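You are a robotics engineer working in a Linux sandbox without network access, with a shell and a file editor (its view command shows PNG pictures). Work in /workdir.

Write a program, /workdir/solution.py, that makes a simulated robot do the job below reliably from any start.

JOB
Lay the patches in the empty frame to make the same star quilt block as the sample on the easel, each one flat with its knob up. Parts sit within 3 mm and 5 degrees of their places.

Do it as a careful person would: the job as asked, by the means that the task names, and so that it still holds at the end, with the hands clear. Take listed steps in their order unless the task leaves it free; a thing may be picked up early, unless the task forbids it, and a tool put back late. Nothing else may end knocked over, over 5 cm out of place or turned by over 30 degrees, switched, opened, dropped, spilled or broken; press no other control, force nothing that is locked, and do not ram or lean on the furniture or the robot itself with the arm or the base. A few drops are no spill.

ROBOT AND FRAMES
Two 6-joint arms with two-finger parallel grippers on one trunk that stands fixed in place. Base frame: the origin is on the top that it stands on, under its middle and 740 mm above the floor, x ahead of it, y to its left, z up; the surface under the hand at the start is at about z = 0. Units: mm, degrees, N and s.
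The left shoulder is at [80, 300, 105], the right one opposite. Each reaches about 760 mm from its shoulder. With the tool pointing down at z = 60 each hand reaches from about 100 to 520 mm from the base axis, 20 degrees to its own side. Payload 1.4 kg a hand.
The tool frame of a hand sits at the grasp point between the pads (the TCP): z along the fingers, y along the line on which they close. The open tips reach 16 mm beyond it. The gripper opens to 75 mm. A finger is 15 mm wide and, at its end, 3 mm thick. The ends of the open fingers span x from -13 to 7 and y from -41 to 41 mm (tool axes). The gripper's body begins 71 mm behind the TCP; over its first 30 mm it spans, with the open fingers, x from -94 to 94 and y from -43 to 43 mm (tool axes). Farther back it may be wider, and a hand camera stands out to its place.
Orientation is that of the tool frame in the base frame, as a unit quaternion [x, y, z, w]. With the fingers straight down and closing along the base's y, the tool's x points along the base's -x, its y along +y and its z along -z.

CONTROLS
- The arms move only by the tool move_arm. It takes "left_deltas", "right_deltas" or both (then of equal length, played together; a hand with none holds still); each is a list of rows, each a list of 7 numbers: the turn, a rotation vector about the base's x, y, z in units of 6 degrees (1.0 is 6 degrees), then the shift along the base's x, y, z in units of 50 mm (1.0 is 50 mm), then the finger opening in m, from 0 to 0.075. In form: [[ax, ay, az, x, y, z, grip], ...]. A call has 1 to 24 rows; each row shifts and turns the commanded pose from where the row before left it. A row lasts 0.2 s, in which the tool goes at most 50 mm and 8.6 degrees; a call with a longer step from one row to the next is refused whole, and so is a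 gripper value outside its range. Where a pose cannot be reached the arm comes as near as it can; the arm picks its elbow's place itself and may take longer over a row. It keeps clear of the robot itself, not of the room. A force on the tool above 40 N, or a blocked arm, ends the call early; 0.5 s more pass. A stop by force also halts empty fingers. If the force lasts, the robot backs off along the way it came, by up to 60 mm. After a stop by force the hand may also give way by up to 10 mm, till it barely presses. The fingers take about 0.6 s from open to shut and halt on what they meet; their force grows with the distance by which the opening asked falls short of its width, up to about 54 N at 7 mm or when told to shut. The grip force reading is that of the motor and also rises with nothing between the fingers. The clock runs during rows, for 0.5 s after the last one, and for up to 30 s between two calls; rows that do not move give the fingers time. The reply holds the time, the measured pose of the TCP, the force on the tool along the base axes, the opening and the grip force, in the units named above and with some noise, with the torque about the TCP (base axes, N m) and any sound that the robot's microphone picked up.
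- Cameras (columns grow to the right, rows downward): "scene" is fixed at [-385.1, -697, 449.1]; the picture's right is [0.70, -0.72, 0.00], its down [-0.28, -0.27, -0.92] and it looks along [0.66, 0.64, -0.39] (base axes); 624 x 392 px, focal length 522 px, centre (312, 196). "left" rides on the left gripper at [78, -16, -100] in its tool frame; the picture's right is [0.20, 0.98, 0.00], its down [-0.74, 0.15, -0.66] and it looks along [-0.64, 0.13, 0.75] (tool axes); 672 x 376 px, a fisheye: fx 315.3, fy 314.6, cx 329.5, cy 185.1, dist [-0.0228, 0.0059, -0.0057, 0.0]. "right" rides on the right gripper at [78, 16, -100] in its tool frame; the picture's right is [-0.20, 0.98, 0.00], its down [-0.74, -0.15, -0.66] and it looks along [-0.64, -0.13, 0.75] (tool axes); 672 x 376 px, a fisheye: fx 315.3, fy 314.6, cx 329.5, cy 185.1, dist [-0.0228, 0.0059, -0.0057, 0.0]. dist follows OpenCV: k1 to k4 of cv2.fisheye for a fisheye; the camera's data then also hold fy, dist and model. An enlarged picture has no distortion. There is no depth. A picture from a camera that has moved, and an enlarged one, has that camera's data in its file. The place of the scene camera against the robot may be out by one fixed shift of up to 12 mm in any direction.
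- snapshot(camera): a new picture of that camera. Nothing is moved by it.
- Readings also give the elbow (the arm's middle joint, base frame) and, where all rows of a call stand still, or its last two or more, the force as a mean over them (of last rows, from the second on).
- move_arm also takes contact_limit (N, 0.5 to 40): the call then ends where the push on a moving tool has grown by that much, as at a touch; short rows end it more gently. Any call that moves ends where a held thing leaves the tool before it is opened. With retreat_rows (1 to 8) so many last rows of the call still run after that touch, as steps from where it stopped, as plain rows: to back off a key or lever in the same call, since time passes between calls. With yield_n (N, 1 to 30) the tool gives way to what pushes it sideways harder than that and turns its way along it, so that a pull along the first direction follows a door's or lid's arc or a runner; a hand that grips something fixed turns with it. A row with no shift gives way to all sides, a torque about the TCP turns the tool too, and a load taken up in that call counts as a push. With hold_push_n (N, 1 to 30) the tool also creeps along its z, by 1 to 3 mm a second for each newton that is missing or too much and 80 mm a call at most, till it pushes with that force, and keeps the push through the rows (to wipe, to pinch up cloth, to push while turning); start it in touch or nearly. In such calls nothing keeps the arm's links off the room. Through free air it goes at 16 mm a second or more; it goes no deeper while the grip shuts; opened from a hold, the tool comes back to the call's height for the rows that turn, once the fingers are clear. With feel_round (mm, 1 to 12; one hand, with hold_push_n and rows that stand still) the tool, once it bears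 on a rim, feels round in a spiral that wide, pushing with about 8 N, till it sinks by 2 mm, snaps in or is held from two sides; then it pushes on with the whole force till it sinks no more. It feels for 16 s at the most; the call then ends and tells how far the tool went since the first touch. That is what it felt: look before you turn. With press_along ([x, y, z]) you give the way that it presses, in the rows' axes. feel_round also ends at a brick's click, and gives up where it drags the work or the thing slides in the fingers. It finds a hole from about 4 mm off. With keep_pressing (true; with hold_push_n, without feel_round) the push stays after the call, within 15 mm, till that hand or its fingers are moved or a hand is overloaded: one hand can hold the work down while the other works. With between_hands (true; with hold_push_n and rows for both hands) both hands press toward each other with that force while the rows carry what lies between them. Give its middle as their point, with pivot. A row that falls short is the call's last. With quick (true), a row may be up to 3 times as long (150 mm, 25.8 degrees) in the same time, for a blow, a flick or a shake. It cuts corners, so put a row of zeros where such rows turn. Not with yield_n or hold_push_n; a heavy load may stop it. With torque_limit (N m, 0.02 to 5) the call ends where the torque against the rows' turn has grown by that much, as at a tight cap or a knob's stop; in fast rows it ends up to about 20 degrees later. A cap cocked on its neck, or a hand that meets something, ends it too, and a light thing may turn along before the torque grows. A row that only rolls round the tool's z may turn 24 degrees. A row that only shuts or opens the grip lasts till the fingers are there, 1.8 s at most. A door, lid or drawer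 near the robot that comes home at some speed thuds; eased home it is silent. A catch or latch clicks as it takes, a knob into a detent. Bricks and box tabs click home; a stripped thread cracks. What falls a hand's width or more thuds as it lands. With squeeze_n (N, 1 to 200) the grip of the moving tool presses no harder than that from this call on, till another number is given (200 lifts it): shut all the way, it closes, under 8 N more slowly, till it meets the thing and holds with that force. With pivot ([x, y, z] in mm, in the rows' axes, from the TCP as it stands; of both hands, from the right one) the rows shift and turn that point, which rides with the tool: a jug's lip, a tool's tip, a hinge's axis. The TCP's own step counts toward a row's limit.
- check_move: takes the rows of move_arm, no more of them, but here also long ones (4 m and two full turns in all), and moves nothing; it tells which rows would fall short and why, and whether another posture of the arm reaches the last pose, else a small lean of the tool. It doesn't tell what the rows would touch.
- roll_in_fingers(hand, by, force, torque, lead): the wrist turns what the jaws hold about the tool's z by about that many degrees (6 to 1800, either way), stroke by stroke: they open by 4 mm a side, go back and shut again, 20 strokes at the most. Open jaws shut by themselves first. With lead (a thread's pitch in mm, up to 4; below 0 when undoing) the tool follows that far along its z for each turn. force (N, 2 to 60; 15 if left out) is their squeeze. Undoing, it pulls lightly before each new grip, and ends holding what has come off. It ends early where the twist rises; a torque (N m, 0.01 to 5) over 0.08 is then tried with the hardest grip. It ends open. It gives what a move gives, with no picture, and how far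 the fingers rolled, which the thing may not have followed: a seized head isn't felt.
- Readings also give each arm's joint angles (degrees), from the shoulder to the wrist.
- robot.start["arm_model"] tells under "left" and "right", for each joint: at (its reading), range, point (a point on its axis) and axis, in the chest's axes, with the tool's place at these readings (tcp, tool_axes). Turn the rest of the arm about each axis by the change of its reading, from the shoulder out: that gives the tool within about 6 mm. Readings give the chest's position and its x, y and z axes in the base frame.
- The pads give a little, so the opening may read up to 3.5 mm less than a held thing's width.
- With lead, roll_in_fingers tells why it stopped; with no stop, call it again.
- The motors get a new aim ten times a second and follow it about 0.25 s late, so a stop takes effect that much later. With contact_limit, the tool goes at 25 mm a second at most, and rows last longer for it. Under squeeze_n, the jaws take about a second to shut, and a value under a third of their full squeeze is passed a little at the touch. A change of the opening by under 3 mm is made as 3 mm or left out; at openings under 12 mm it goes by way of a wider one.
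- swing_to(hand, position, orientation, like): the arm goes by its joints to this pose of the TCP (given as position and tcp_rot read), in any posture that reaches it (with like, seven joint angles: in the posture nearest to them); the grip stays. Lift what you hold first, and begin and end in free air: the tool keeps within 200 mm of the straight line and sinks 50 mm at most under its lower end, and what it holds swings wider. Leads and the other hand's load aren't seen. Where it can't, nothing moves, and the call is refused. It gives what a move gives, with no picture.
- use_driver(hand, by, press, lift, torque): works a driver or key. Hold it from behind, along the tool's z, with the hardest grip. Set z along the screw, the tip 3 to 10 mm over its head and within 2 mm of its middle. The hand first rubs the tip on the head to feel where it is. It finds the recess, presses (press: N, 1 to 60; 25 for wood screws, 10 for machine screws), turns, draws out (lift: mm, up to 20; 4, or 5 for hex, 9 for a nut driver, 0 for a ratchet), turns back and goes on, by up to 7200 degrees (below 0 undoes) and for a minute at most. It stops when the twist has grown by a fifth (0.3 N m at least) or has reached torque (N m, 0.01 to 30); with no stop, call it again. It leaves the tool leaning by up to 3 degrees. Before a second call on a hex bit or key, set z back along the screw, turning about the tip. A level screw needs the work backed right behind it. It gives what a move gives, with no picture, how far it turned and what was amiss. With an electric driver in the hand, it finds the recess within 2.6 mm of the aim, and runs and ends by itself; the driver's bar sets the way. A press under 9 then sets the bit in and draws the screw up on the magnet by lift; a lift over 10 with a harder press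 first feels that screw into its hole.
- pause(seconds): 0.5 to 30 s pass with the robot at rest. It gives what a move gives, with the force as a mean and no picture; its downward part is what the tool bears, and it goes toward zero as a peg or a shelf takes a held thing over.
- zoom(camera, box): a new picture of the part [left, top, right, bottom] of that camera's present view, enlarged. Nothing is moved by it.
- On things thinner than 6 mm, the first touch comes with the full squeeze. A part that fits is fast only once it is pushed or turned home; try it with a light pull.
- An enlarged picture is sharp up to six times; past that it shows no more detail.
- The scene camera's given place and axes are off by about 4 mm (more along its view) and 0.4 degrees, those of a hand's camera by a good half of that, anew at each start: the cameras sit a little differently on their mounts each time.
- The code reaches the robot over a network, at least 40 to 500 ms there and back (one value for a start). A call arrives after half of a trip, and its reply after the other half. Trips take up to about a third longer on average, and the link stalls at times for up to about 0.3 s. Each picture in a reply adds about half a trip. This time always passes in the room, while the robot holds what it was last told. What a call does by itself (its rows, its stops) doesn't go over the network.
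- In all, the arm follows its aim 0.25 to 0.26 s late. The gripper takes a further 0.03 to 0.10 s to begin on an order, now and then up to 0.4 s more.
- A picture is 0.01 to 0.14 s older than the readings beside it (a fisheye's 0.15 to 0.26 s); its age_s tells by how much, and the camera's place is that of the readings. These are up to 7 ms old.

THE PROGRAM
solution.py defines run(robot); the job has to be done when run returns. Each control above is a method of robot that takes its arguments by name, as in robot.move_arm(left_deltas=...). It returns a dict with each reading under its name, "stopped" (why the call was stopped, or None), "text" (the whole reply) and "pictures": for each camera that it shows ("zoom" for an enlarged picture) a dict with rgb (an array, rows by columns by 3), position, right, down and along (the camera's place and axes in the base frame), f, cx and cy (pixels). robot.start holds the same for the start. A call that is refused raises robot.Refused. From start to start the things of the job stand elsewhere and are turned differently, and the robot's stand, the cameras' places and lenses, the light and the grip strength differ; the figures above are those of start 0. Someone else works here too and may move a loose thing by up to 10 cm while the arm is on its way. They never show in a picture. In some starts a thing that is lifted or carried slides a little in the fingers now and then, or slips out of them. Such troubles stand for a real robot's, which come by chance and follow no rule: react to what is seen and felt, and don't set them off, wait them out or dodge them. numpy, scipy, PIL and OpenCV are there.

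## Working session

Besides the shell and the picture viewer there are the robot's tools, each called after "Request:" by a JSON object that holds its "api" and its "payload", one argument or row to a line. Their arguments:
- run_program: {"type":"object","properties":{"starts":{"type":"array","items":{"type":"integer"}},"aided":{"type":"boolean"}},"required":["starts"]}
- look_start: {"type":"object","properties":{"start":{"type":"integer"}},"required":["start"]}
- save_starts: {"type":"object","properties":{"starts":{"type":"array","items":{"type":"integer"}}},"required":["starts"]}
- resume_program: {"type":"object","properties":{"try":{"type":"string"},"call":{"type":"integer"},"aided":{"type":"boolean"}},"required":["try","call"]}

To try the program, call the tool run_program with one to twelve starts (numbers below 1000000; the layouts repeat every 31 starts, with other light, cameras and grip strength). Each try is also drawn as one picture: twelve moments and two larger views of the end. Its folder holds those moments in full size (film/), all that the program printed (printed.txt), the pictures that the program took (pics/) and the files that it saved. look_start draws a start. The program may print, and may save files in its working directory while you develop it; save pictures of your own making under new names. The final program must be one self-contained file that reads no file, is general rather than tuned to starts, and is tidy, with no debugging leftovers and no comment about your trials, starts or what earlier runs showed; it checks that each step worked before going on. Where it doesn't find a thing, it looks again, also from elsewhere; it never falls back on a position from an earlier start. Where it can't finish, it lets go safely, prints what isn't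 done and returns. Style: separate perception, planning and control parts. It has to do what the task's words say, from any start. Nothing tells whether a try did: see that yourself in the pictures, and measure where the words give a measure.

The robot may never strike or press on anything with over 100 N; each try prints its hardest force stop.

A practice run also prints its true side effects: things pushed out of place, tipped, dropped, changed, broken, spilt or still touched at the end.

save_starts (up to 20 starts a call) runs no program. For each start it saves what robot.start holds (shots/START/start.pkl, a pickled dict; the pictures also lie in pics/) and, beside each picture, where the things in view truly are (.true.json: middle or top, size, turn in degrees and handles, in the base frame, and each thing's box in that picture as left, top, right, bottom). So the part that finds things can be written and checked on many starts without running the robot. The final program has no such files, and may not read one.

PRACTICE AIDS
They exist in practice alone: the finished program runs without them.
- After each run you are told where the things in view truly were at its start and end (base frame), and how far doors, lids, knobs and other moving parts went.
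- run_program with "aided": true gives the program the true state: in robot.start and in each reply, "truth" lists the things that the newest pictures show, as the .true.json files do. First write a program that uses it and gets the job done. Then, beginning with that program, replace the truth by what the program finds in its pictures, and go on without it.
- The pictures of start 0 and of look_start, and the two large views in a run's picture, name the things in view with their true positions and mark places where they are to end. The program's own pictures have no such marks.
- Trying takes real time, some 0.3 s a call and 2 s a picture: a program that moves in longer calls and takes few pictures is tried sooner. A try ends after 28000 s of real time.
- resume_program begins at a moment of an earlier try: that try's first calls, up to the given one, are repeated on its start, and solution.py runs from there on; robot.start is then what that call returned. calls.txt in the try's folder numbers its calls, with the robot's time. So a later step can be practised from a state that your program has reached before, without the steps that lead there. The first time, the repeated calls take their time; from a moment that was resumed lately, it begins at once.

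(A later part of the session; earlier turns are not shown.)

```bash
cd /workdir && cat src/c_see.py src/d_find.py
```

```text
# ======================================================================================
# Perception: pictures, and fitting a shape to its edges
# ======================================================================================

# Hue and its tolerance in degrees, then the least and the greatest strength of the tint.
COLOURS = {"centre": (30, 20, 0.3, 9), "corner": (84, 18, 0.17, 9), "large": (0, 180, 0, 0.22),
           "blue": (268, 35, 0.2, 9), "green": (140, 28, 0.18, 9), "knob": (58, 34, 0.1, 9),
           "frame": (54, 18, 0.22, 9), "any": (0, 180, 0.2, 9)}


class Picture:
    """An undistorted picture of a hand camera, with the camera's pose as read and as believed."""

    def __init__(self, shot, arm, tool, opening):
        self.lab = cv2.cvtColor(shot["rgb"].astype(np.float32) / 255, cv2.COLOR_RGB2LAB)
        self.lab = cv2.GaussianBlur(self.lab, (0, 0), 0.7)
        self.cast = np.zeros(2)
        tints = self.tints(self.lab[::8, ::8].reshape(-1, 3))
        self.cast = np.median(tints[np.linalg.norm(tints, axis=1) < 0.3], axis=0)
        self.focal = shot["f"]
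        self.centre = np.array([shot["cx"], shot["cy"]]) - 0.5
        axes = Rotation.from_matrix(np.c_[shot["right"], shot["down"], shot["along"]])
        self.read = self.pose = pose_of(axes.as_matrix(), shot["position"])
        self.arm, self.joints, self.reading = arm, arm.solve(tool), tool
        self.hidden = np.zeros(self.lab.shape[:2], np.uint8)
        for side, part in itertools.product((-1, 1), FINGER):
            self.hide(apply(tool, (part + [0, opening / 2, 0]) * [1, side, 1]))
        self.hide(apply(tool, HAND_BODY))
        self.recalibrate()

    def recalibrate(self):
        self.pose = self.arm.camera_pose(self.joints, self.read)
        self.tool = self.arm.correction(self.joints) @ self.reading

    @property
    def eye(self):
        return self.pose[:3, 3]

    def tints(self, colours):
        """Colourfulness as a 2-vector that does not depend on brightness or the camera's cast."""
        return colours[..., 1:] / (colours[..., :1] + 16) - self.cast

    def has_colour(self, colours, name, faint=False):
        tints = self.tints(colours)
        hue, width, weakest, strongest = COLOURS[name]
        strength = np.linalg.norm(tints, axis=-1)
        off = abs(wrap(np.arctan2(tints[..., 1], tints[..., 0]) / DEG - hue, 360))
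        weakest = 0.5 * weakest if faint else weakest
        return (off <= width) & (strength >= weakest) & (strength < strongest)

    def to_camera(self, points):
        return (points - self.eye) @ self.pose[:3, :3]

    def project(self, points):
        seen = self.to_camera(points)
        return self.focal * seen[..., :2] / np.maximum(seen[..., 2:], 1.0) + self.centre

    def hide(self, corners):
        hull = cv2.convexHull(self.project(corners).round().astype(np.int32))
        cv2.fillConvexPoly(self.hidden, hull, 1)

    def sample(self, pixels):
        """The colours at these pixels, and which of them are in the picture and not hidden."""
        flat = pixels.reshape(-1, pixels.shape[-2], 2).astype(np.float32)
        colours = cv2.remap(self.lab, flat, None, cv2.INTER_LINEAR, borderMode=cv2.BORDER_REPLICATE)
        hidden = cv2.remap(self.hidden, flat, None, cv2.INTER_NEAREST, borderValue=1)
        return colours.reshape(*pixels.shape[:-1], 3), hidden.reshape(pixels.shape[:-1]) == 0

    def colours_at(self, points, things=()):
        """The colours of those points that are in plain view."""
        if not len(points):
            return np.zeros((0, 3))
        colours, shown = self.sample(self.project(points))
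        return colours[shown & ~covered(self.eye, points, things)]

    def from_above(self, plane, half, step=1.0):
        """Colours and visibility on a square of a plane; rows follow its y and columns its x."""
        size = len(np.arange(-half, half + step / 2, step))
        points = apply(plane, at_height(grid(half, step), 0)).reshape(size, size, 3)
        return self.sample(self.project(points))


def covered(eye, points, things):
    """Which points lie behind a solid of these things, seen from the eye."""
    result = np.zeros(len(points), bool)
    rays = (points - eye) / np.linalg.norm(points - eye, axis=1)[:, None]
    for thing in things:
        aside = np.linalg.norm(np.cross(rays, thing.pose[:3, 3] - eye), axis=1)
        near = np.flatnonzero(aside < thing.shape.radius + 2)
        local = inverse(thing.pose)
        start = apply(local, points[near])
        way = apply(local, eye) - start
        for solid in thing.shape.solids if len(near) else ():
            gap, rate = solid[:, 3] - start @ solid[:, :3].T, way @ solid[:, :3].T
            crossing = gap / np.where(abs(rate) < 1e-9, 1e-9, rate)
            enters = np.where(rate <= -1e-9, crossing, 0).max(1)
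            leaves = np.where(rate > -1e-9, crossing, 1).min(1)
            result[near] |= leaves - enters > 0.004
    return result


OUTLINE, CREASE, FOOT = range(3)


def edge_points(eye, thing, others):
    """Wall, role, place, outward direction and visibility of points along a thing's edges."""
    shape, local_eye, lines = thing.shape, apply(inverse(thing.pose), eye), []
    for wall, (start, end, normal, foot) in enumerate(shape.walls):
        length = np.linalg.norm(end - start)
        shares = np.linspace(1.5, length - 1.5, int(np.clip(length / 2, 20, 70))) / length
        line = start + shares[:, None] * (end - start)
        # The edges are rounded: each is seen where the line of sight grazes it.
        sight = np.array([(local_eye[:2] - start) @ normal, local_eye[2] - shape.top])
        grazed = np.array([sight[1], -sight[0]]) / np.linalg.norm(sight)
        seen = [(OUTLINE, shape.top - shape.rounding, grazed)] if sight[0] <= 0 else [
            (CREASE, shape.top - shape.rounding, [0.7, 0.7]), (FOOT, foot + shape.rounding, grazed)]
        for role, z, (out, up) in seen:
            points = at_height(line + shape.rounding * (out - 1) * normal, z + shape.rounding * up)
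            lines.append(np.c_[np.tile([wall, role, *normal, 0], (len(line), 1)), points])
    lines = np.vstack(lines)
    points, outward = apply(thing.pose, lines[:, 5:]), lines[:, 2:5] @ thing.pose[:3, :3].T
    shown = ~covered(eye, points + 0.8 * outward, [thing]) & ~covered(eye, points, others)
    if thing.kind == "frame":
        # A patch beside a rail stands higher, and its edge outshines the rail's.
        for other in others:
            shown &= outside_by(other.shape.outline, apply(inverse(other.pose), points)) > 4
    return lines[:, 0].astype(int), lines[:, 1].astype(int), points, outward, shown


class Edges:
    """Points on the visible edges of things that move as one with the first of them."""

    def __init__(self, picture, parts, others):
        each = [edge_points(picture.eye, part, [o for o in (*parts, *others) if o is not part])
                for part in parts]
        wall, self.role, points, outward, shown = map(np.concatenate, zip(*each))
        self.part = np.repeat(np.arange(len(parts)), [len(lines[0]) for lines in each])
        self.wall, self.local = wall + 8 * self.part, apply(inverse(parts[0].pose), points)
        up = parts[0].pose[:3, 2]
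        pixels = picture.project(points)
        along = picture.project(points + np.cross(up, outward)) - pixels
        normals = along[:, ::-1] * [1, -1] / (np.linalg.norm(along, axis=1)[:, None] + 1e-9)
        across = ((picture.project(points + outward) - pixels) * normals).sum(1)
        self.normals = normals * np.sign(across)[:, None]
        self.side_width = abs(((picture.project(points + 6 * up) - pixels) * normals).sum(1))
        shown &= picture.sample(pixels)[1] & (picture.to_camera(points)[:, 2] > 20)
        self.shown = shown[(self.role != FOOT) & (self.part == 0)].mean()
        for name in ("part", "wall", "role", "local", "normals", "side_width"):
            setattr(self, name, getattr(self, name)[shown])
        self.picture = picture
        self.move_to(parts[0].pose)

    def move_to(self, pose):
        """Set the points' pixels, and their slopes: pixels along the normal per step of the pose."""
        picture, points = self.picture, apply(pose, self.local)
        seen = picture.to_camera(points)
        self.pixels = picture.project(points)
        self.scale = picture.focal / seen[:, 2]
        depth = -(self.normals * seen[:, :2]).sum(1) / seen[:, 2]
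        shift = (np.c_[self.normals, depth] * self.scale[:, None]) @ picture.pose[:3, :3].T
        self.slopes = np.c_[shift, np.cross(points - pose[:3, 3], shift)]

    def profiles(self, offsets):
        """Colours across each edge at these pixel offsets, and which of them are in plain view."""
        across = self.pixels[:, None] + offsets[..., None] * self.normals[:, None]
        along = (self.normals[:, ::-1] * [1, -1] * np.maximum(0.5 * self.scale, 1)[:, None])[:, None]
        colours, shown = self.picture.sample(across)
        mean = (colours + sum(self.picture.sample(across + k * along)[0] for k in (-1, 1))) / 3
        return mean, cv2.erode(shown.astype(np.uint8), np.ones((1, 5), np.uint8)) > 0


def likeness(colours, samples):
    """How well colours match a set of sample colours."""
    weights = np.array([1 / 6.0, 1 / 3.0, 1 / 3.0], np.float32)
    a, b = (colours * weights).reshape(-1, 3), (samples[::len(samples) // 100 + 1] * weights)
    squares = (a ** 2).sum(1)[:, None] + (b ** 2).sum(1) - 2 * a @ b.T
    return (1 / (1 + np.maximum(squares, 0) / 3) ** 3).mean(1).reshape(colours.shape[:-1])


def doubt(across, height, tilt, turn, ray=None, depth=0.0):
    """A covariance for a step of a pose: level and upright mm, degrees, and mm along a ray."""
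    spread = np.diag(np.square([across, across, height, tilt * DEG, tilt * DEG, turn * DEG]) + 1e-10)
    if ray is not None:
        spread[:3, :3] += np.outer(ray, ray) * depth ** 2 / (ray @ ray)
    return spread


@dataclass
class Fit:
    pose: np.ndarray
    information: np.ndarray   # what the edges alone tell about a step of the pose
    support: float            # the share of the visible outline that lies on an edge
    shown: float              # the share of the outline that is in view


def align(picture, parts, spread, others):
    """Search the poses that the spread allows for the best match of edges and colours."""
    edges, half = Edges(picture, parts, others), 30
    if len(edges.local) < 12:
        return None
    index = np.arange(-half, half + 1)
    reach = 2.5 * np.sqrt(np.einsum("ij,jk,ik->i", edges.slopes, spread, edges.slopes)) + 4
    step = np.maximum(reach / half, 0.4)
    colours, shown = edges.profiles(index * step[:, None])
    outer, odds = edges.role != CREASE, np.zeros(shown.shape)
    for number, part in enumerate(parts):
        own = edges.part == number
        face = picture.colours_at(apply(part.pose, part.shape.face), [*parts, *others])
        if part.kind == "frame":
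            face = face[picture.has_colour(face, "frame")]
        around = colours[own, -10::3][shown[own, -10::3]]
        if min(len(face), len(around)) >= 5:
            inside, outside = (likeness(colours[own], samples) + 1e-4 for samples in (face, around))
            odds[own] = np.clip(np.log(inside / outside) / 2, -1, 1)
    odds *= shown * (step / edges.scale)[:, None]
    intrudes = np.cumsum(np.minimum(odds, 0), 1)
    spills = np.cumsum(np.maximum(odds, 0)[:, ::-1], 1)[:, ::-1]
    region = intrudes * (edges.role != FOOT)[:, None] - spills * outer[:, None]
    change = np.linalg.norm(np.gradient(colours, axis=1), axis=2) * shown
    change /= np.minimum(step, 1.5)[:, None]
    evidence = change / (change + 3.0) + 0.5 * np.maximum(region, -4.0)

    # Many random poses slide toward the nearest evidence, which is sharpened as they go.
    rng, rows = np.random.default_rng(0), np.arange(len(evidence))
    root = np.linalg.cholesky(spread)
    slopes = edges.slopes @ root / step[:, None]
    appeal = np.exp(5 * (evidence - evidence.max(1, keepdims=True))) + 1e-6
    tries = np.zeros((1, 6))

    def columns():
        return np.clip(np.rint(tries @ slopes.T).astype(int) + half, 0, 2 * half)

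    for blur, fresh in ((7.0, 40), (4.0, 80), (2.5, 160), (1.5, 0), (1.0, 0)):
        tries = np.vstack([tries, 1.2 * rng.standard_normal((fresh, 6))])
        kernel = np.exp(-0.5 * ((index[:, None] - index) / blur) ** 2)
        wanted = (appeal * index) @ kernel / (appeal @ kernel)
        gain = np.linalg.solve(slopes.T @ slopes + 2 * blur ** 2 * np.eye(6), slopes.T)
        for _ in range(4):
            tries = wanted[rows, columns()] @ gain.T
    smooth = cv2.GaussianBlur(evidence, (0, 0), 0.7, sigmaY=1e-3)
    score = smooth[rows, columns()].sum(1) - 0.7 * (tries ** 2).sum(1)
    return nudged(parts[0].pose, root @ tries[score.argmax()])


def refine(picture, parts, prior, spread, others):
    """Settle a nearly right pose on the nearest edges, to a fraction of a pixel."""
    edges, pose = Edges(picture, parts, others), parts[0].pose
    if len(edges.local) < 12:
        return None
    offsets, rows = np.arange(-10, 11) * 0.5, np.arange(len(edges.local))
    line, top = edges.wall * 3 + edges.role, edges.role != FOOT
    per_line = np.bincount(line)[line]
    stiffness = np.linalg.inv(spread)
    for width in (2.0, 1.5, 1.2):
        colours, shown = edges.profiles(np.tile(offsets, (len(rows), 1)))
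        change = np.linalg.norm(np.gradient(colours, axis=1), axis=2)
        # A top ends where its colour is first left; the far side of a seam does not count.
        away = np.linalg.norm(colours - colours[:, 1:4].mean(1, keepdims=True), axis=2)
        change[top] = np.maximum(np.gradient(away, axis=1), 0.01)[top]
        # Blur mixes light, not lightness, so the true edge lies toward the brighter side.
        light = colours[..., 0] + 16
        change *= 2 * shown * light / light.mean(1, keepdims=True)
        before, here, after = change[:, :-2], change[:, 1:-1], change[:, 2:]
        peaks = (here > before) & (here >= after) & (before > 0) & (after > 0)
        nearest = (peaks * here * np.exp(-0.5 * (offsets[1:-1] / width) ** 2)).argmax(1)
        a, b, c = before[rows, nearest], here[rows, nearest], after[rows, nearest]
        found = offsets[nearest + 1] + np.clip(0.25 * (a - c) / (a - 2 * b + c - 1e-9), -0.5, 0.5)
        strength = peaks[rows, nearest] * b ** 2 / (b ** 2 + 1.5 ** 2)
        # A side seen nearly edge-on merges its two edges into one.
        clear = np.where(edges.role == OUTLINE, 1, np.clip(edges.side_width / 4, 0.1, 1))
        weight = strength * clear * 20.0 / np.maximum(per_line, 15)
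        step, offset = np.zeros(6), difference(pose, prior)
        for _ in range(4):
            miss = found - edges.slopes @ step
            weighted = edges.slopes.T * weight / (1 + (2 * miss / width) ** 2) ** 2
            information = weighted @ edges.slopes
            step = np.linalg.solve(information + stiffness, weighted @ found - stiffness @ offset)
< truncated lines 279-302 >
...====================================================================
# Perception: finding things, and calibrating the arms on them
# ======================================================================================

@dataclass(eq=False)
class Sighting:
    """A thing as one picture shows it, kept in the camera's axes."""
    picture: Picture
    kind: str
    in_camera: np.ndarray
    root: np.ndarray          # turns a step of that pose into standard deviations
    thing: Thing = None

    @classmethod
    def of(cls, picture, kind, found):
        ray = found.pose[:3, 3] - picture.eye
        bias = doubt(0.4, 0.4, 0.3, 0.2) if kind == "frame" else doubt(
            0.5, 0.5, 2.0, 1.0, ray, 0.02 * np.linalg.norm(ray))
        spread = np.linalg.inv(found.information + 1e-6 * np.eye(6)) + bias
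        root = np.linalg.inv(np.linalg.cholesky(spread)) @ np.kron(np.eye(2), picture.pose[:3, :3])
        return cls(picture, kind, inverse(picture.pose) @ found.pose, root)

    @property
    def range(self):
        return np.linalg.norm(self.in_camera[:3, 3])

    @property
    def on_table(self):
        """The level pose on the table that lies on this line of sight."""
        pose, eye = self.picture.pose @ self.in_camera, self.picture.eye
        top = apply(pose, [0, 0, THICKNESS])
        place = eye + (top - eye) * (eye[2] - THICKNESS) / max(eye[2] - top[2], 1.0)
        return flat_pose(place[0], place[1], yaw_of(pose))


def hull_of(points):
    return cv2.convexHull(np.asarray(points, np.float32))[:, 0]


def middle_of(hull):
    moments = cv2.moments(hull)
    return np.array([moments["m10"], moments["m01"]]) / max(moments["m00"], 1e-6)


def match_outline(blob, kind, eye):
    """The overlap and pose with which a patch best casts this outline on the plane of its top."""
    shape, middle, best = SHAPES[kind], middle_of(blob), (0.0, None)
    shrink = (eye[2] - THICKNESS) / (eye[2] - 0.3 * THICKNESS)
    for yaw in np.arange(0, shape.period, 6 * DEG):
        top = shape.outline @ rot([0, 0, yaw])[:2, :2].T + middle
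        hull = hull_of(np.vstack([top, eye[:2] + (top - eye[:2]) * shrink]))
        area, offset = cv2.contourArea(hull), middle_of(hull) - middle
        scale = np.sqrt(cv2.contourArea(blob) / area)
        if not 0.72 < scale < 1.35:
            continue
        sized = np.float32((blob - middle) / scale + middle + offset)
        shared = cv2.intersectConvexConvex(hull, sized)[0] / area
        if best[0] < shared <= 1:
            best = shared, flat_pose(*(middle - offset), yaw)
    return best


def patch_blobs(picture, reach, step=1.25):
    """Convex outlines of patch-coloured spots on the table, with the kinds that they may be."""
    ahead = picture.pose[:2, 2] / max(np.hypot(*picture.pose[:2, 2]), 1e-6)
    middle = picture.eye[:2] + 0.25 * reach * ahead
    colours, shown = picture.from_above(flat_pose(*middle, 0, THICKNESS), 0.85 * reach, step)
    light = np.where(shown, colours[..., 0] + 16, 255).astype(np.uint8)
    window = np.ones((int(50 / step), int(50 / step)), np.uint8)
    bright = light > 1.2 * cv2.morphologyEx(light, cv2.MORPH_OPEN, window)
    masks = {kind: picture.has_colour(colours, kind) for kind in COUNTS}
    masks["large"] &= bright
    layers = [(masks[kind], [kind]) for kind in COUNTS]
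    layers.append((bright | picture.has_colour(colours, "any"), list(COUNTS)))
    for mask, kinds in layers:
        mask = cv2.morphologyEx(np.uint8(mask & shown), cv2.MORPH_CLOSE, np.ones((3, 3), np.uint8))
        mask = cv2.morphologyEx(mask, cv2.MORPH_OPEN, np.ones((2, 2), np.uint8))
        for contour in cv2.findContours(mask, cv2.RETR_EXTERNAL, cv2.CHAIN_APPROX_SIMPLE)[0]:
            hull = hull_of(contour[:, 0] * step + middle - 0.85 * reach)
            if 500 < cv2.contourArea(hull) < 17000 and (
                    np.linalg.norm(middle_of(hull) - picture.eye[:2]) < reach):
                yield hull, kinds


def looks_like(picture, patch, others=(), knob=True):
    """Whether the face has the colour of its kind and a knob stands on it."""
    face = picture.colours_at(apply(patch.pose, patch.shape.face), [patch, *others])
    least = 0.2 if patch.shape is POINT else 0.35
    if picture.has_colour(face, patch.kind, faint=True).sum() < max(least * len(face), 4):
        return False
    wood = picture.colours_at(apply(patch.pose, at_height(circle(2.5), KNOB_TOP - 4)))
    return not knob or picture.has_colour(wood, "knob", faint=True).sum() > max(len(wood) / 2, 2)


def find_patches(picture, reach=340.0, tilt=4.0):
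    """Sightings of all loose patches within reach of the camera's foot."""
    sightings = []
    for blob, kinds in patch_blobs(picture, reach):
        if any(cv2.pointPolygonTest(blob, tuple(s.on_table[:2, 3]), False) > 0 for s in sightings):
            continue
        fits = []
        for kind in kinds:
            shared, pose = match_outline(blob, kind, picture.eye)
            if shared > 0.8 and looks_like(picture, Thing(kind, pose), knob=False):
                ray = pose[:3, 3] - picture.eye
                spread = doubt(2.0, 1.0, tilt, 6.0, ray, 0.015 * tilt * np.linalg.norm(ray))
                found = fit(picture, Thing(kind, pose), spread)
                if found and found.support > 0.75 and found.shown > 0.7 and looks_like(
                        picture, Thing(kind, found.pose)):
                    fits.append((kind, found))
        if fits:
            sightings.append(Sighting.of(picture, *max(fits, key=lambda pair: pair[1].support)))
    return sightings


def is_same(thing, kind, pose, gate):
    turned = abs(wrap(yaw_of(pose) - yaw_of(thing.pose), thing.shape.period))
    return thing.kind == kind and distance(thing.pose, pose) < gate and turned < 20 * DEG


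def group(sightings, gate):
    """Tell which sightings show the same thing; the gate is a share of their range."""
    things = []
    for sighting in sorted(sightings, key=lambda s: s.range):
        pose = sighting.on_table
        same = [t for t in things if is_same(t, sighting.kind, pose, gate * sighting.range)]
        if not same:
            same = [Thing(sighting.kind, pose)]
            things += same
        sighting.thing = min(same, key=lambda t: distance(t.pose, pose))
    return things


def adjust(arms, things, sightings, rounds=5):
    """Fit the arms' errors, each picture's own play and the things' places to all sightings."""
    pictures = list(dict.fromkeys(s.picture for s in sightings))
    play = np.r_[[0.9] * 3, [0.25 * DEG] * 3]
    sizes, places = [], {}
    for owners, size in ((arms, Kinematics.ERROR_SIZES), (pictures, play), (things, [1e3] * 3)):
        for owner in owners:
            places[owner] = slice(len(sizes), len(sizes) + len(size))
            sizes += list(size)
    values, stiffness = np.zeros(len(sizes)), 1 / np.square(sizes)
    for arm in arms:
        values[places[arm]] = arm.errors
    for round_ in range(rounds):
        by_errors = {}
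        for picture in pictures:
            picture.recalibrate()
            by_errors[picture] = np.array([
                difference(picture.arm.camera_pose(picture.joints, picture.read,
                                                   picture.arm.errors + step), picture.pose)
                for step in np.eye(len(Kinematics.ERROR_SIZES)) * 1e-3]).T * 1e3
            picture.pose = nudged(picture.pose, values[places[picture]])
        normal, pull = np.diag(stiffness), -stiffness * values
        for s in sightings:
            seen, pose = s.picture.pose @ s.in_camera, s.thing.pose
            turn = yaw_of(seen) - yaw_of(pose)
            pose = pose @ flat_pose(0, 0, turn - wrap(turn, s.thing.shape.period))
            whiten = s.root @ np.kron(np.eye(2), s.picture.pose[:3, :3].T)
            by_camera = -np.eye(6)
            by_camera[:3, 3:] = -np.cross(np.eye(3), seen[:3, 3] - s.picture.eye).T
            slopes = np.zeros((6, len(sizes)))
            slopes[:, places[s.thing]] = whiten[:, [0, 1, 5]]
            slopes[:, places[s.picture]] = whiten @ by_camera
            slopes[:, places[s.picture.arm]] = whiten @ by_camera @ by_errors[s.picture]
            miss = whiten @ difference(seen, pose)
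            weight = 1 / (1 + miss @ miss / (12 + 400 / 5 ** round_))
            normal += weight * slopes.T @ slopes
            pull += weight * slopes.T @ miss
        step = np.linalg.solve(normal, pull)
        values += step
        for arm in arms:
            arm.errors = values[places[arm]].copy()
        for thing in things:
            x, y, yaw = step[places[thing]]
            thing.pose, values[places[thing]] = nudged(thing.pose, np.array([x, y, 0, 0, 0, yaw])), 0
    for picture in pictures:
        picture.recalibrate()
        picture.pose = nudged(picture.pose, values[places[picture]])


MAP = flat_pose(250, 0, 0)
MAP_HALF, MAP_STEP = 800.0, 4.0


def table_views(pictures, z, reach):
    """For each picture, its colours on the map of the table and where they count."""
    places = grid(MAP_HALF, MAP_STEP) + MAP[:2, 3]
    for picture in pictures:
        colours, shown = picture.from_above(raised(MAP, z), MAP_HALF, MAP_STEP)
        near = np.linalg.norm(places - picture.eye[:2], axis=1).reshape(shown.shape) < reach
        yield picture, colours, shown & near


def find_frame(pictures):
    """The rough pose of the brown square with a pale inside, or None."""
    votes = brown = pale = 0
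    for picture, colours, shown in table_views(pictures, RAIL_TOP, 380):
        votes = votes + shown
        brown = brown + (shown & picture.has_colour(colours, "frame"))
        pale = pale + (shown & picture.has_colour(colours, "large"))
    brown, pale = (np.float32(count / np.maximum(votes, 1)) for count in (brown, pale))
    points, best = grid(172, MAP_STEP), (0.35, None)
    for yaw in np.arange(-45, 45, 3) * DEG:
        ring = abs(points @ rot([0, 0, yaw])[:2, :2]).max(1).reshape(int(len(points) ** 0.5), -1)
        rails, inside = (ring > INNER) & (ring < OUTER), ring < INNER - 5
        beyond = (ring > OUTER + 5) & (ring < OUTER + 14)
        score = cv2.filter2D(brown, -1, np.float32(rails / rails.sum() - beyond / beyond.sum() / 2))
        score -= 1 - cv2.filter2D(pale, -1, np.float32(inside / inside.sum()))
        _, top, _, place = cv2.minMaxLoc(score)
        if top > best[0]:
            best = top, flat_pose(*(np.array(place) * MAP_STEP - MAP_HALF + MAP[:2, 3]), yaw)
    return best[1]


def chart(arms, pictures):
    """Calibrate the arms on the pictures; give the frame (or None) and the loose patches."""
    for tilt, gates in ((4.0, (0.22, 0.14, 0.08)), (1.0, (0.08, 0.06))):
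        sightings = [s for picture in pictures for s in find_patches(picture, tilt=tilt)]
        for gate in gates:
            chosen = [s for s in sightings if gate < 0.2 or s.range < 290]
            adjust(arms, group(chosen, gate), chosen)
            for picture in set(pictures) - {s.picture for s in chosen}:
                picture.recalibrate()
    frame = Thing("frame", find_frame(pictures))
    if frame.pose is None:
        frame = None
    for picture in pictures if frame else ():
        if distance(picture.pose, frame.pose) < 380:
            found = fit(picture, frame, doubt(3.5, 3.0, 1.0, 1.5))
            if found and found.support > 0.8 and found.shown > 0.35:
                sightings.append(Sighting.of(picture, "frame", found))
    things = group(sightings, 0.07)
    adjust(arms, things, sightings)
    things.sort(key=lambda thing: -sum(1 / s.range for s in sightings if s.thing is thing))
    frame = next((thing for thing in things if thing.kind == "frame"), None)
    patches = []
    for thing in things:
        alike = sum(patch.kind == thing.kind for patch in patches)
        if alike < COUNTS.get(thing.kind, 0) and all(
                distance(thing.pose, patch.pose) > 25 for patch in patches):
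            patches.append(thing)
    return frame, patches


def red_squares(picture):
    """Poses of the red squares in a picture, with x toward their upper side."""
    red = np.uint8(picture.has_colour(picture.lab, "centre") & (picture.hidden == 0))
    red = cv2.morphologyEx(red, cv2.MORPH_OPEN, np.ones((3, 3), np.uint8))
    lens = np.array([[picture.focal, 0, picture.centre[0]], [0, picture.focal, picture.centre[1]],
                     [0, 0, 1]])
    for contour in cv2.findContours(red, cv2.RETR_EXTERNAL, cv2.CHAIN_APPROX_SIMPLE)[0]:
        hull = cv2.convexHull(contour)
        corners = cv2.approxPolyDP(hull, 0.05 * cv2.arcLength(hull, True), True)
        if cv2.contourArea(hull) < 500 or len(corners) != 4:
            continue
        model = at_height(SHAPES["centre"].outline, THICKNESS)
        _, turns, places, _ = cv2.solvePnPGeneric(model, np.float64(corners[::-1]), lens, None,
                                                  flags=cv2.SOLVEPNP_IPPE)
        for turn, place in zip(turns, places):
            pose = picture.pose @ pose_of(rot(turn), place[:, 0])
            quarters = [pose @ flat_pose(0, 0, k * np.pi / 2) for k in range(4)]
            yield max(quarters, key=lambda quarter: quarter[2, 0])


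def read_sample(picture):
    """The sample's pose and the kind of patch at each place, None where unclear; or None."""
    best = None
    for pose in red_squares(picture):
        if not (20 * DEG < tilt_of(pose) < 100 * DEG and pose[2, 3] > 50):
            continue
        pose, kinds = pose @ flat_pose(0, 0, 0, -FLOOR), []
        for kind, place in star_places():
            patch = Thing(kind or "blue", pose @ place)
            face = patch.shape.face[outside_by(patch.shape.outline, patch.shape.face) < -4]
            colours = picture.colours_at(apply(patch.pose, face), [patch])
            blue, green, own = (picture.has_colour(colours, name, faint=True).sum() / len(face)
                                for name in ("blue", "green", kind or "any"))
            kinds.append(kind if kind and own > 0.3 else None if kind else
                         "blue" if blue > 0.08 + 4 * green else
                         "green" if green > 0.08 + 4 * blue else None)
        if kinds.count(None) < (best[1].count(None) if best else 9):
            best = pose, kinds
    return best


def bare_table(pictures, patches):
    """Where on the map the table is bare, or will be once these patches are taken."""
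    votes = plain = 0
    for picture, colours, shown in table_views(pictures, 0, 300):
        grey = shown & (np.linalg.norm(picture.tints(colours), axis=-1) < 0.13)
        if grey.any():
            light = colours[..., 0] + 16
            votes, plain = votes + shown, plain + (grey & (light < 1.45 * np.median(light[grey])))
    bare = cv2.medianBlur(np.uint8(plain > 0.5 * votes), 5)
    for patch in patches:
        place = ((patch.pose[:2, 3] - MAP[:2, 3] + MAP_HALF) / MAP_STEP).round().astype(int)
        cv2.circle(bare, place.tolist(), int((patch.shape.radius + 12) / MAP_STEP), 1, -1)
    return bare
```

```bash
cd /workdir && cat src/e_plan.py src/f_control.py
```

```text
# ======================================================================================
# Planning
# ======================================================================================

GRIP_YAWS = np.arange(0, 360, 5) * DEG
GRIP_LEANS = np.arange(-30, 41, 5) * DEG
PINCH = np.array([1.0, 0.0, 11.0])     # where the middle of a knob lies between the pads
FINGERTIP = np.array([[7.0, 0, 16], [-3, 0, 16], [-13, 0, 6]])
HAND_POINTS = np.array([[x, side * y, z] for side in (-1, 0, 1) for x, y, z in (
    (-30, 35, -35), (8, 35, -35), (-45, 50, -65), (20, 50, -65), (-45, 50, -100), (20, 50, -100),
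    (-35, 35, -160), (94, 30, -80), (94, 30, -115))], float)


def grip_pose(yaw, lean):
    """The tool in the axes of the patch that it takes, with the fingertips just over the face."""
    turn = tool_turn(yaw, lean)
    place = -turn @ PINCH
    place[2] = THICKNESS + 2.5 - (FINGERTIP @ turn[2]).min()
    return pose_of(turn, place)


GRIPS = np.array([[grip_pose(yaw, lean) for lean in GRIP_LEANS] for yaw in GRIP_YAWS])


def awkwardness(arm, tools, solids, precise=False):
    """A cost for each of these tool poses, laid out as GRIPS; infinite where one can't be used."""
    lifted = tools.copy()
    lifted[..., 2, 3] += 22 if precise else 8
    room = np.minimum(*(arm.room(arm.solve(t) - arm.errors[:6]) for t in (tools, lifted))) / DEG
    points = np.einsum("...ij,pj->...pi", tools[..., :3, :3], HAND_POINTS) + tools[..., None, :3, 3]
    x, y, z = np.moveaxis(points, -1, 0)
    trunk = np.hypot(x, y) - np.where(z < 65, 50, 36)
    shoulders = np.hypot(x - arm.base[0], abs(y) - abs(arm.base[1])) - 55
    others = [(points @ solid[:, :3].T - solid[:, 3]).max(-1) for solid in solids]
    clear = np.min([trunk, shoulders, z - KNOB_TOP, *others], 0).min(-1)
    cost = (np.maximum(14 - room, 0) / 6) ** 2 + (np.maximum(25 - clear, 0) / 12) ** 2
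    cost += (GRIP_LEANS / DEG / (7 if precise else 16)) ** 2
    return np.where((room > 2.0) & (clear > 3.0), cost, np.inf)


def easel_solid(sample):
    """Half-spaces round the easel that holds the sample."""
    solid = prism(square(135) - [25, 0], -250, 35)
    normals = solid[:, :3] @ sample[:3, :3].T
    return np.c_[normals, solid[:, 3] + normals @ sample[:3, 3]]


@dataclass(eq=False)
class Place:
    """A place of the block; its pose and that of the patch laid there are in the frame's axes."""
    kind: str
    pose: np.ndarray
    laid: np.ndarray = None
    tries: int = 0

    @property
    def spread_by(self):
        """Patches are laid a little outward of their places, to leave room for the later ones."""
        return np.r_[self.pose[:2, 3], 0] * (0.021 if SHAPES[self.kind] is POINT else 0.013)

    def is_off(self, shift, turn, spread=False):
        """Whether its patch is more than so many mm or degrees from where it belongs."""
        pose = shifted(self.pose, self.spread_by) if spread else self.pose
        twist = wrap(yaw_of(self.laid) - yaw_of(pose), SHAPES[self.kind].period)
        return distance(self.laid, pose) > shift or abs(twist) > turn * DEG


@dataclass(eq=False)
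class Move:
    """One arm carrying one patch, to its place or to a spot from which it is taken anew."""
    cost: float
    arm: Kinematics
    patch: Thing
    grip: np.ndarray
    goal: np.ndarray
    place: Place = None


def turned(costs, steps):
    """The grip costs on the same patch turned by so many steps of GRIP_YAWS."""
    return np.roll(costs, -steps, axis=0)


class Planner:
    """Chooses which arm takes which patch by which grip, with a stop on the way where needed."""

    RELAY_COST = 9.0

    def __init__(self, arms):
        self.arms = arms
        self.solids, self.failures = [], []

    def avoid(self, arm, tool):
        self.failures.append((arm, tool))

    def costs(self, arm, pose, precise=False, grips=GRIPS):
        tools = pose @ grips
        costs = awkwardness(arm, tools, self.solids, precise)
        for failed_arm, tool in self.failures:
            if failed_arm is arm and distance(tool, pose) < 30:
                alike = (tools[..., :3, :3] * tool[:3, :3]).sum((-1, -2))
                costs = costs + 12 * np.exp((alike - 3) / (25 * DEG) ** 2)
        return costs

    def views(self, spot, count, back):
        """Arms and tool poses that look at a spot from so far back, each from another side."""
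        pose, grips = flat_pose(*spot, 0), GRIPS @ pose_of(place=(0, 0, -back))
        costs = np.array([self.costs(arm, pose, grips=grips) + np.linalg.norm(spot - arm.base) / 50
                          for arm in self.arms])
        for _ in range(count if np.isfinite(costs.min()) else 0):
            arm, yaw, lean = np.unravel_index(costs.argmin(), costs.shape)
            yield self.arms[arm], pose @ grips[yaw, lean]
            costs += 12 * np.exp(-(wrap(GRIP_YAWS - GRIP_YAWS[yaw]) / (70 * DEG)) ** 2)[:, None]

    def endings(self, arm, frame, places):
        """Each way for a patch to end at one of the places, with the costs of its grips."""
        for place in places:
            costs, period = self.costs(arm, frame.pose @ place.pose, True), SHAPES[place.kind].period
            for yaw in np.arange(0, 2 * np.pi - 0.1, period):
                steps = round(yaw / GRIP_YAWS[1])
                yield place, place.pose @ flat_pose(0, 0, yaw), turned(costs, steps)

    def choose(self, frame, patches, places, spots):
        """The next move toward laying one of the patches, or None; spots(kind) are free spots."""
        endings = {arm: list(self.endings(arm, frame, places)) for arm in self.arms}
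        picks = {(arm, patch): self.costs(arm, patch.pose) for arm in self.arms for patch in patches}
        moves = [self.cheapest(pick + lay, arm, patch, goal, place)
                 for (arm, patch), pick in picks.items()
                 for place, goal, lay in endings[arm] if place.kind == patch.kind]
        if all(move.cost > self.RELAY_COST for move in moves):
            for kind in dict.fromkeys(patch.kind for patch in patches):
                lays = {arm: np.min([lay for place, _, lay in endings[arm] if place.kind == kind]
                                    or [0], 0) for arm in self.arms}
                own = {key: pick for key, pick in picks.items() if key[1].kind == kind}
                moves += self.relays(own, lays, spots(kind))
        moves = [move for move in moves if np.isfinite(move.cost)]
        return min(moves, key=lambda move: move.cost, default=None)

    def parking(self, arm, pose, grip, spots):
        """Where the arm can most easily put down the patch that it holds at this pose, or None."""
        index = np.unravel_index(abs(GRIPS - grip).sum((-1, -2)).argmin(), GRIPS.shape[:2])
        best = np.inf, None
        for spot in spots:
            costs = turned(self.costs(arm, flat_pose(*spot, 0)), index[0])[:, index[1]]
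            cost = costs.min() + distance(pose, flat_pose(*spot, 0)) / 100
            if cost < best[0]:
                best = cost, flat_pose(*spot, GRIP_YAWS[costs.argmin()])
        return best[1]

    def relays(self, picks, lays, spots):
        for spot in spots:
            level = {arm: self.costs(arm, flat_pose(*spot, 0)) for arm in self.arms}
            for steps in range(0, len(GRIP_YAWS), 3):
                there = {arm: turned(costs, steps) for arm, costs in level.items()}
                onward = self.RELAY_COST + min((there[arm] + lays[arm]).min() for arm in self.arms)
                for (arm, patch), pick in picks.items() if np.isfinite(onward) else ():
                    way = distance(patch.pose, flat_pose(*spot, 0)) / 300
                    yield self.cheapest(pick + there[arm] + onward + way, arm, patch,
                                        flat_pose(*spot, GRIP_YAWS[steps]))

    @staticmethod
    def cheapest(costs, arm, patch, goal, place=None):
        index = np.unravel_index(costs.argmin(), costs.shape)
        return Move(costs[index], arm, patch, GRIPS[index], goal, place)


def footprint(thing):
    return apply(thing.pose, at_height(thing.shape.outline, 0))[:, :2]


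def gap_between(one, other):
    """The width of the gap between two convex outlines; below zero where they overlap."""
    gaps = []
    for first, second in ((one, other), (other, one)):
        starts, _, normals = sides(first)
        gaps.append((second @ normals.T - (starts * normals).sum(1)).min(0).max())
    return max(gaps)


def roomiest(patch, neighbours):
    """The pose in the frame, near the patch's own, that is well clear of neighbours and rails."""
    outlines = [footprint(other) for other in neighbours]
    outlines = [outline for outline in outlines if gap_between(footprint(patch), outline) < 6]

    def moved(step):
        return nudged(patch.pose, np.array([step[0], step[1], 0, 0, 0, step[2] * DEG]))

    def tightness(step):
        outline = footprint(Thing(patch.kind, moved(step)))
        gaps = np.r_[2.6, INNER - abs(outline).max(0), [gap_between(outline, o) for o in outlines]]
        return np.log(np.exp(-4 * gaps).sum()) / 4 + 0.03 * step @ step

    options = {"initial_simplex": np.eye(4, 3) * 0.7, "xatol": 0.02}
    return moved(minimize(tightness, np.zeros(3), method="Nelder-Mead", options=options).x)


def overlap(one, other):
    return gap_between(footprint(one), footprint(other)) < -3


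def free_spots(bare, arms, things, kind):
    """Spots of bare table, clear of the robot and of these things, that take such a patch."""
    radius = SHAPES[kind].radius
    room = cv2.distanceTransform(np.uint8(bare), cv2.DIST_L2, 5)[::8, ::8].ravel() * MAP_STEP
    spots = (grid(MAP_HALF, 8 * MAP_STEP) + MAP[:2, 3])[room > radius + 15]
    spots = spots[spots[:, 0] > arms[0].base[0] + 60 + radius]
    spots = spots[np.min([np.linalg.norm(spots - arm.base, axis=1) for arm in arms], 0) < 430]
    for thing in things:
        spots = spots[outside_by(footprint(thing), spots) > radius + 14]
    return spots

# ======================================================================================
# Control
# ======================================================================================

WIDE, MIDDLE, NEAR = [60, 0, 600, 300], [90, 0, 570, 300], [190, 0, 470, 260]
CRUISE_HEIGHT, CRUISE_RADIUS = 90.0, 400.0
SQUEEZE, OPEN = 25.0, 26.0
LAG_LIMIT = np.r_[9.0, 9.0, 16.0, [3.5 * DEG] * 3]
MISS_WEIGHTS = np.r_[1.0, 1.0, 0.3, 15.0, 15.0, 35.0]
SIDEWAYS = np.r_[1.0, 1.0, 0.0, 0.0, 0.0, 1.0]


class Trouble(Exception):
    """A step did not work out; the job looks again and carries on."""


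def size_of(miss):
    """One figure, about in mm, for a miss in place and turn."""
    return np.linalg.norm(miss * MISS_WEIGHTS)


class Arm(Kinematics):
    """Moves one hand. Poses given to it are true ones; aim and reading are the motors' own."""

    def __init__(self, robot, hand):
        super().__init__(robot.start, hand)
        self.robot, self.hand = robot, hand
        self.take_readings(robot.start)
        self.aim, self.grip = self.reading, 75.0
        self.lag = np.zeros(6)

    def take_readings(self, reply):
        turn = Rotation.from_quat(reply[self.hand + "_tcp_rot"]).as_matrix()
        self.reading = pose_of(turn, reply[self.hand + "_position"])
        self.opening = reply[self.hand + "_grip_width"]

    @property
    def pose(self):
        return self.correction(self.solve(self.reading)) @ self.reading

    @property
    def holds(self):
        return self.grip == 0 and 7 < self.opening < 15

    def send(self, aims, **options):
        """Play these aims, one to a row."""
        for first in range(0, len(aims), 24):
            rows, aim = [], self.aim
            for target in aims[first:first + 24]:
                step = difference(target, aim)
                step[:3] = step[:3].round(1)
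                aim = nudged(aim, step)
                rows.append([*(step[3:] / (6 * DEG)), *(step[:3] / 50), self.grip / 1000])
            try:
                reply = self.robot.move_arm(**{self.hand + "_deltas": rows}, **options)
            except self.robot.Refused as refusal:
                raise Trouble(f"a move was refused: {refusal}") from None
            self.take_readings(reply)
            self.aim = aim
            #D note('send', self.hand, len(rows), difference(self.reading, aim) * UN, self.opening, reply['stopped'], [k for k in reply if 'reach' in k or 'sound' in k])
            if reply["stopped"] or any("out of reach" in key for key in reply):
                #D note(reply['text'])
                self.aim = nudged(self.reading, self.lag)
                raise Trouble(f"the {self.hand} arm stopped: {reply['stopped'] or 'out of reach'}")

    def follow(self, waypoints, speed):
        """Pass through these aims on arcs about the arm's axis, at so many mm a row."""
        aims, here = [], self.to_polar(self.aim)
        for there in map(self.to_polar, waypoints):
            change = abs(there - here)
            length = np.linalg.norm([change[0] * max(here[1], there[1]), change[1], change[2]])
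            turn = change[0] + np.linalg.norm(change[3:])
            count = int(max(length / speed, turn / (6.5 * DEG))) + 1
            aims += [self.eased(self.from_polar(here + (there - here) * (k + 1) / count))
                     for k in range(count)]
            here = there
        self.send(aims + aims[-1:])

    def go(self, *poses, speed=30.0):
        self.follow([nudged(self.reading_for(pose), self.lag) for pose in poses], speed)

    def travel(self, pose, height=CRUISE_HEIGHT):
        """Go to a pose over the top of everything that lies on the table."""
        start, goal = self.to_polar(self.pose), self.to_polar(pose)
        way = []
        for end in (start, goal):
            high = np.r_[end[:2], max(end[2], height), end[3:]]
            way.append([high, np.r_[end[0], np.clip(end[1], 170, CRUISE_RADIUS), high[2:]]])
        if distance(self.pose, pose) < 100:
            way = [way[0][:1], way[1][:1]]
        self.go(*map(self.from_polar, way[0] + way[1][::-1]), pose)

    def come_down(self, pose, drop, press=0.0):
        """Come down on a pose from above, which leaves the joints' friction the same each time."""
        self.go(raised(pose, drop), raised(pose, -press), speed=4.0)

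    def settle(self, pose, within, drop=7.0):
        """Come down on a pose in free air until the readings agree with it."""
        for _ in range(4):
            self.come_down(pose, drop)
            miss = difference(self.eased(self.reading_for(pose)), self.reading)
            #D note('settle', miss * UN)
            if np.linalg.norm(miss[:3]) > 20:
                raise Trouble(f"the {self.hand} arm does not get to its goal")
            self.lag = np.clip(self.lag + 0.8 * miss, -LAG_LIMIT, LAG_LIMIT)
            if size_of(miss) < within:
                break

    def slide(self, in_tool, pose):
        """Work what the hand holds, and rests on, sideways onto a pose; then ease the push."""
        aim, start = self.aim, self.reading
        for _ in range(12):
            miss = difference(pose, self.pose @ in_tool) * SIDEWAYS
            #D note('slide', miss[[0, 1, 5]] * UN[[0, 1, 5]])
            if size_of(miss) < 0.4 or distance(self.aim, aim) > 12:
                break
            self.send([nudged(self.aim, miss * max(1.0, 1.1 / size_of(miss)))] * 2)
        if self.aim is not aim:
            self.send([nudged(aim, difference(self.reading, start) * SIDEWAYS)] * 2)

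    def rise(self, by):
        self.follow([raised(self.aim, by)], 6.0)

    def set_grip(self, opening):
        self.grip = opening
        self.send([self.aim] * 3, squeeze_n=SQUEEZE)

    def look(self, box):
        shot = self.robot.zoom(camera=self.hand, box=box)["pictures"]["zoom"]
        return Picture(shot, self, self.reading, self.opening)
```

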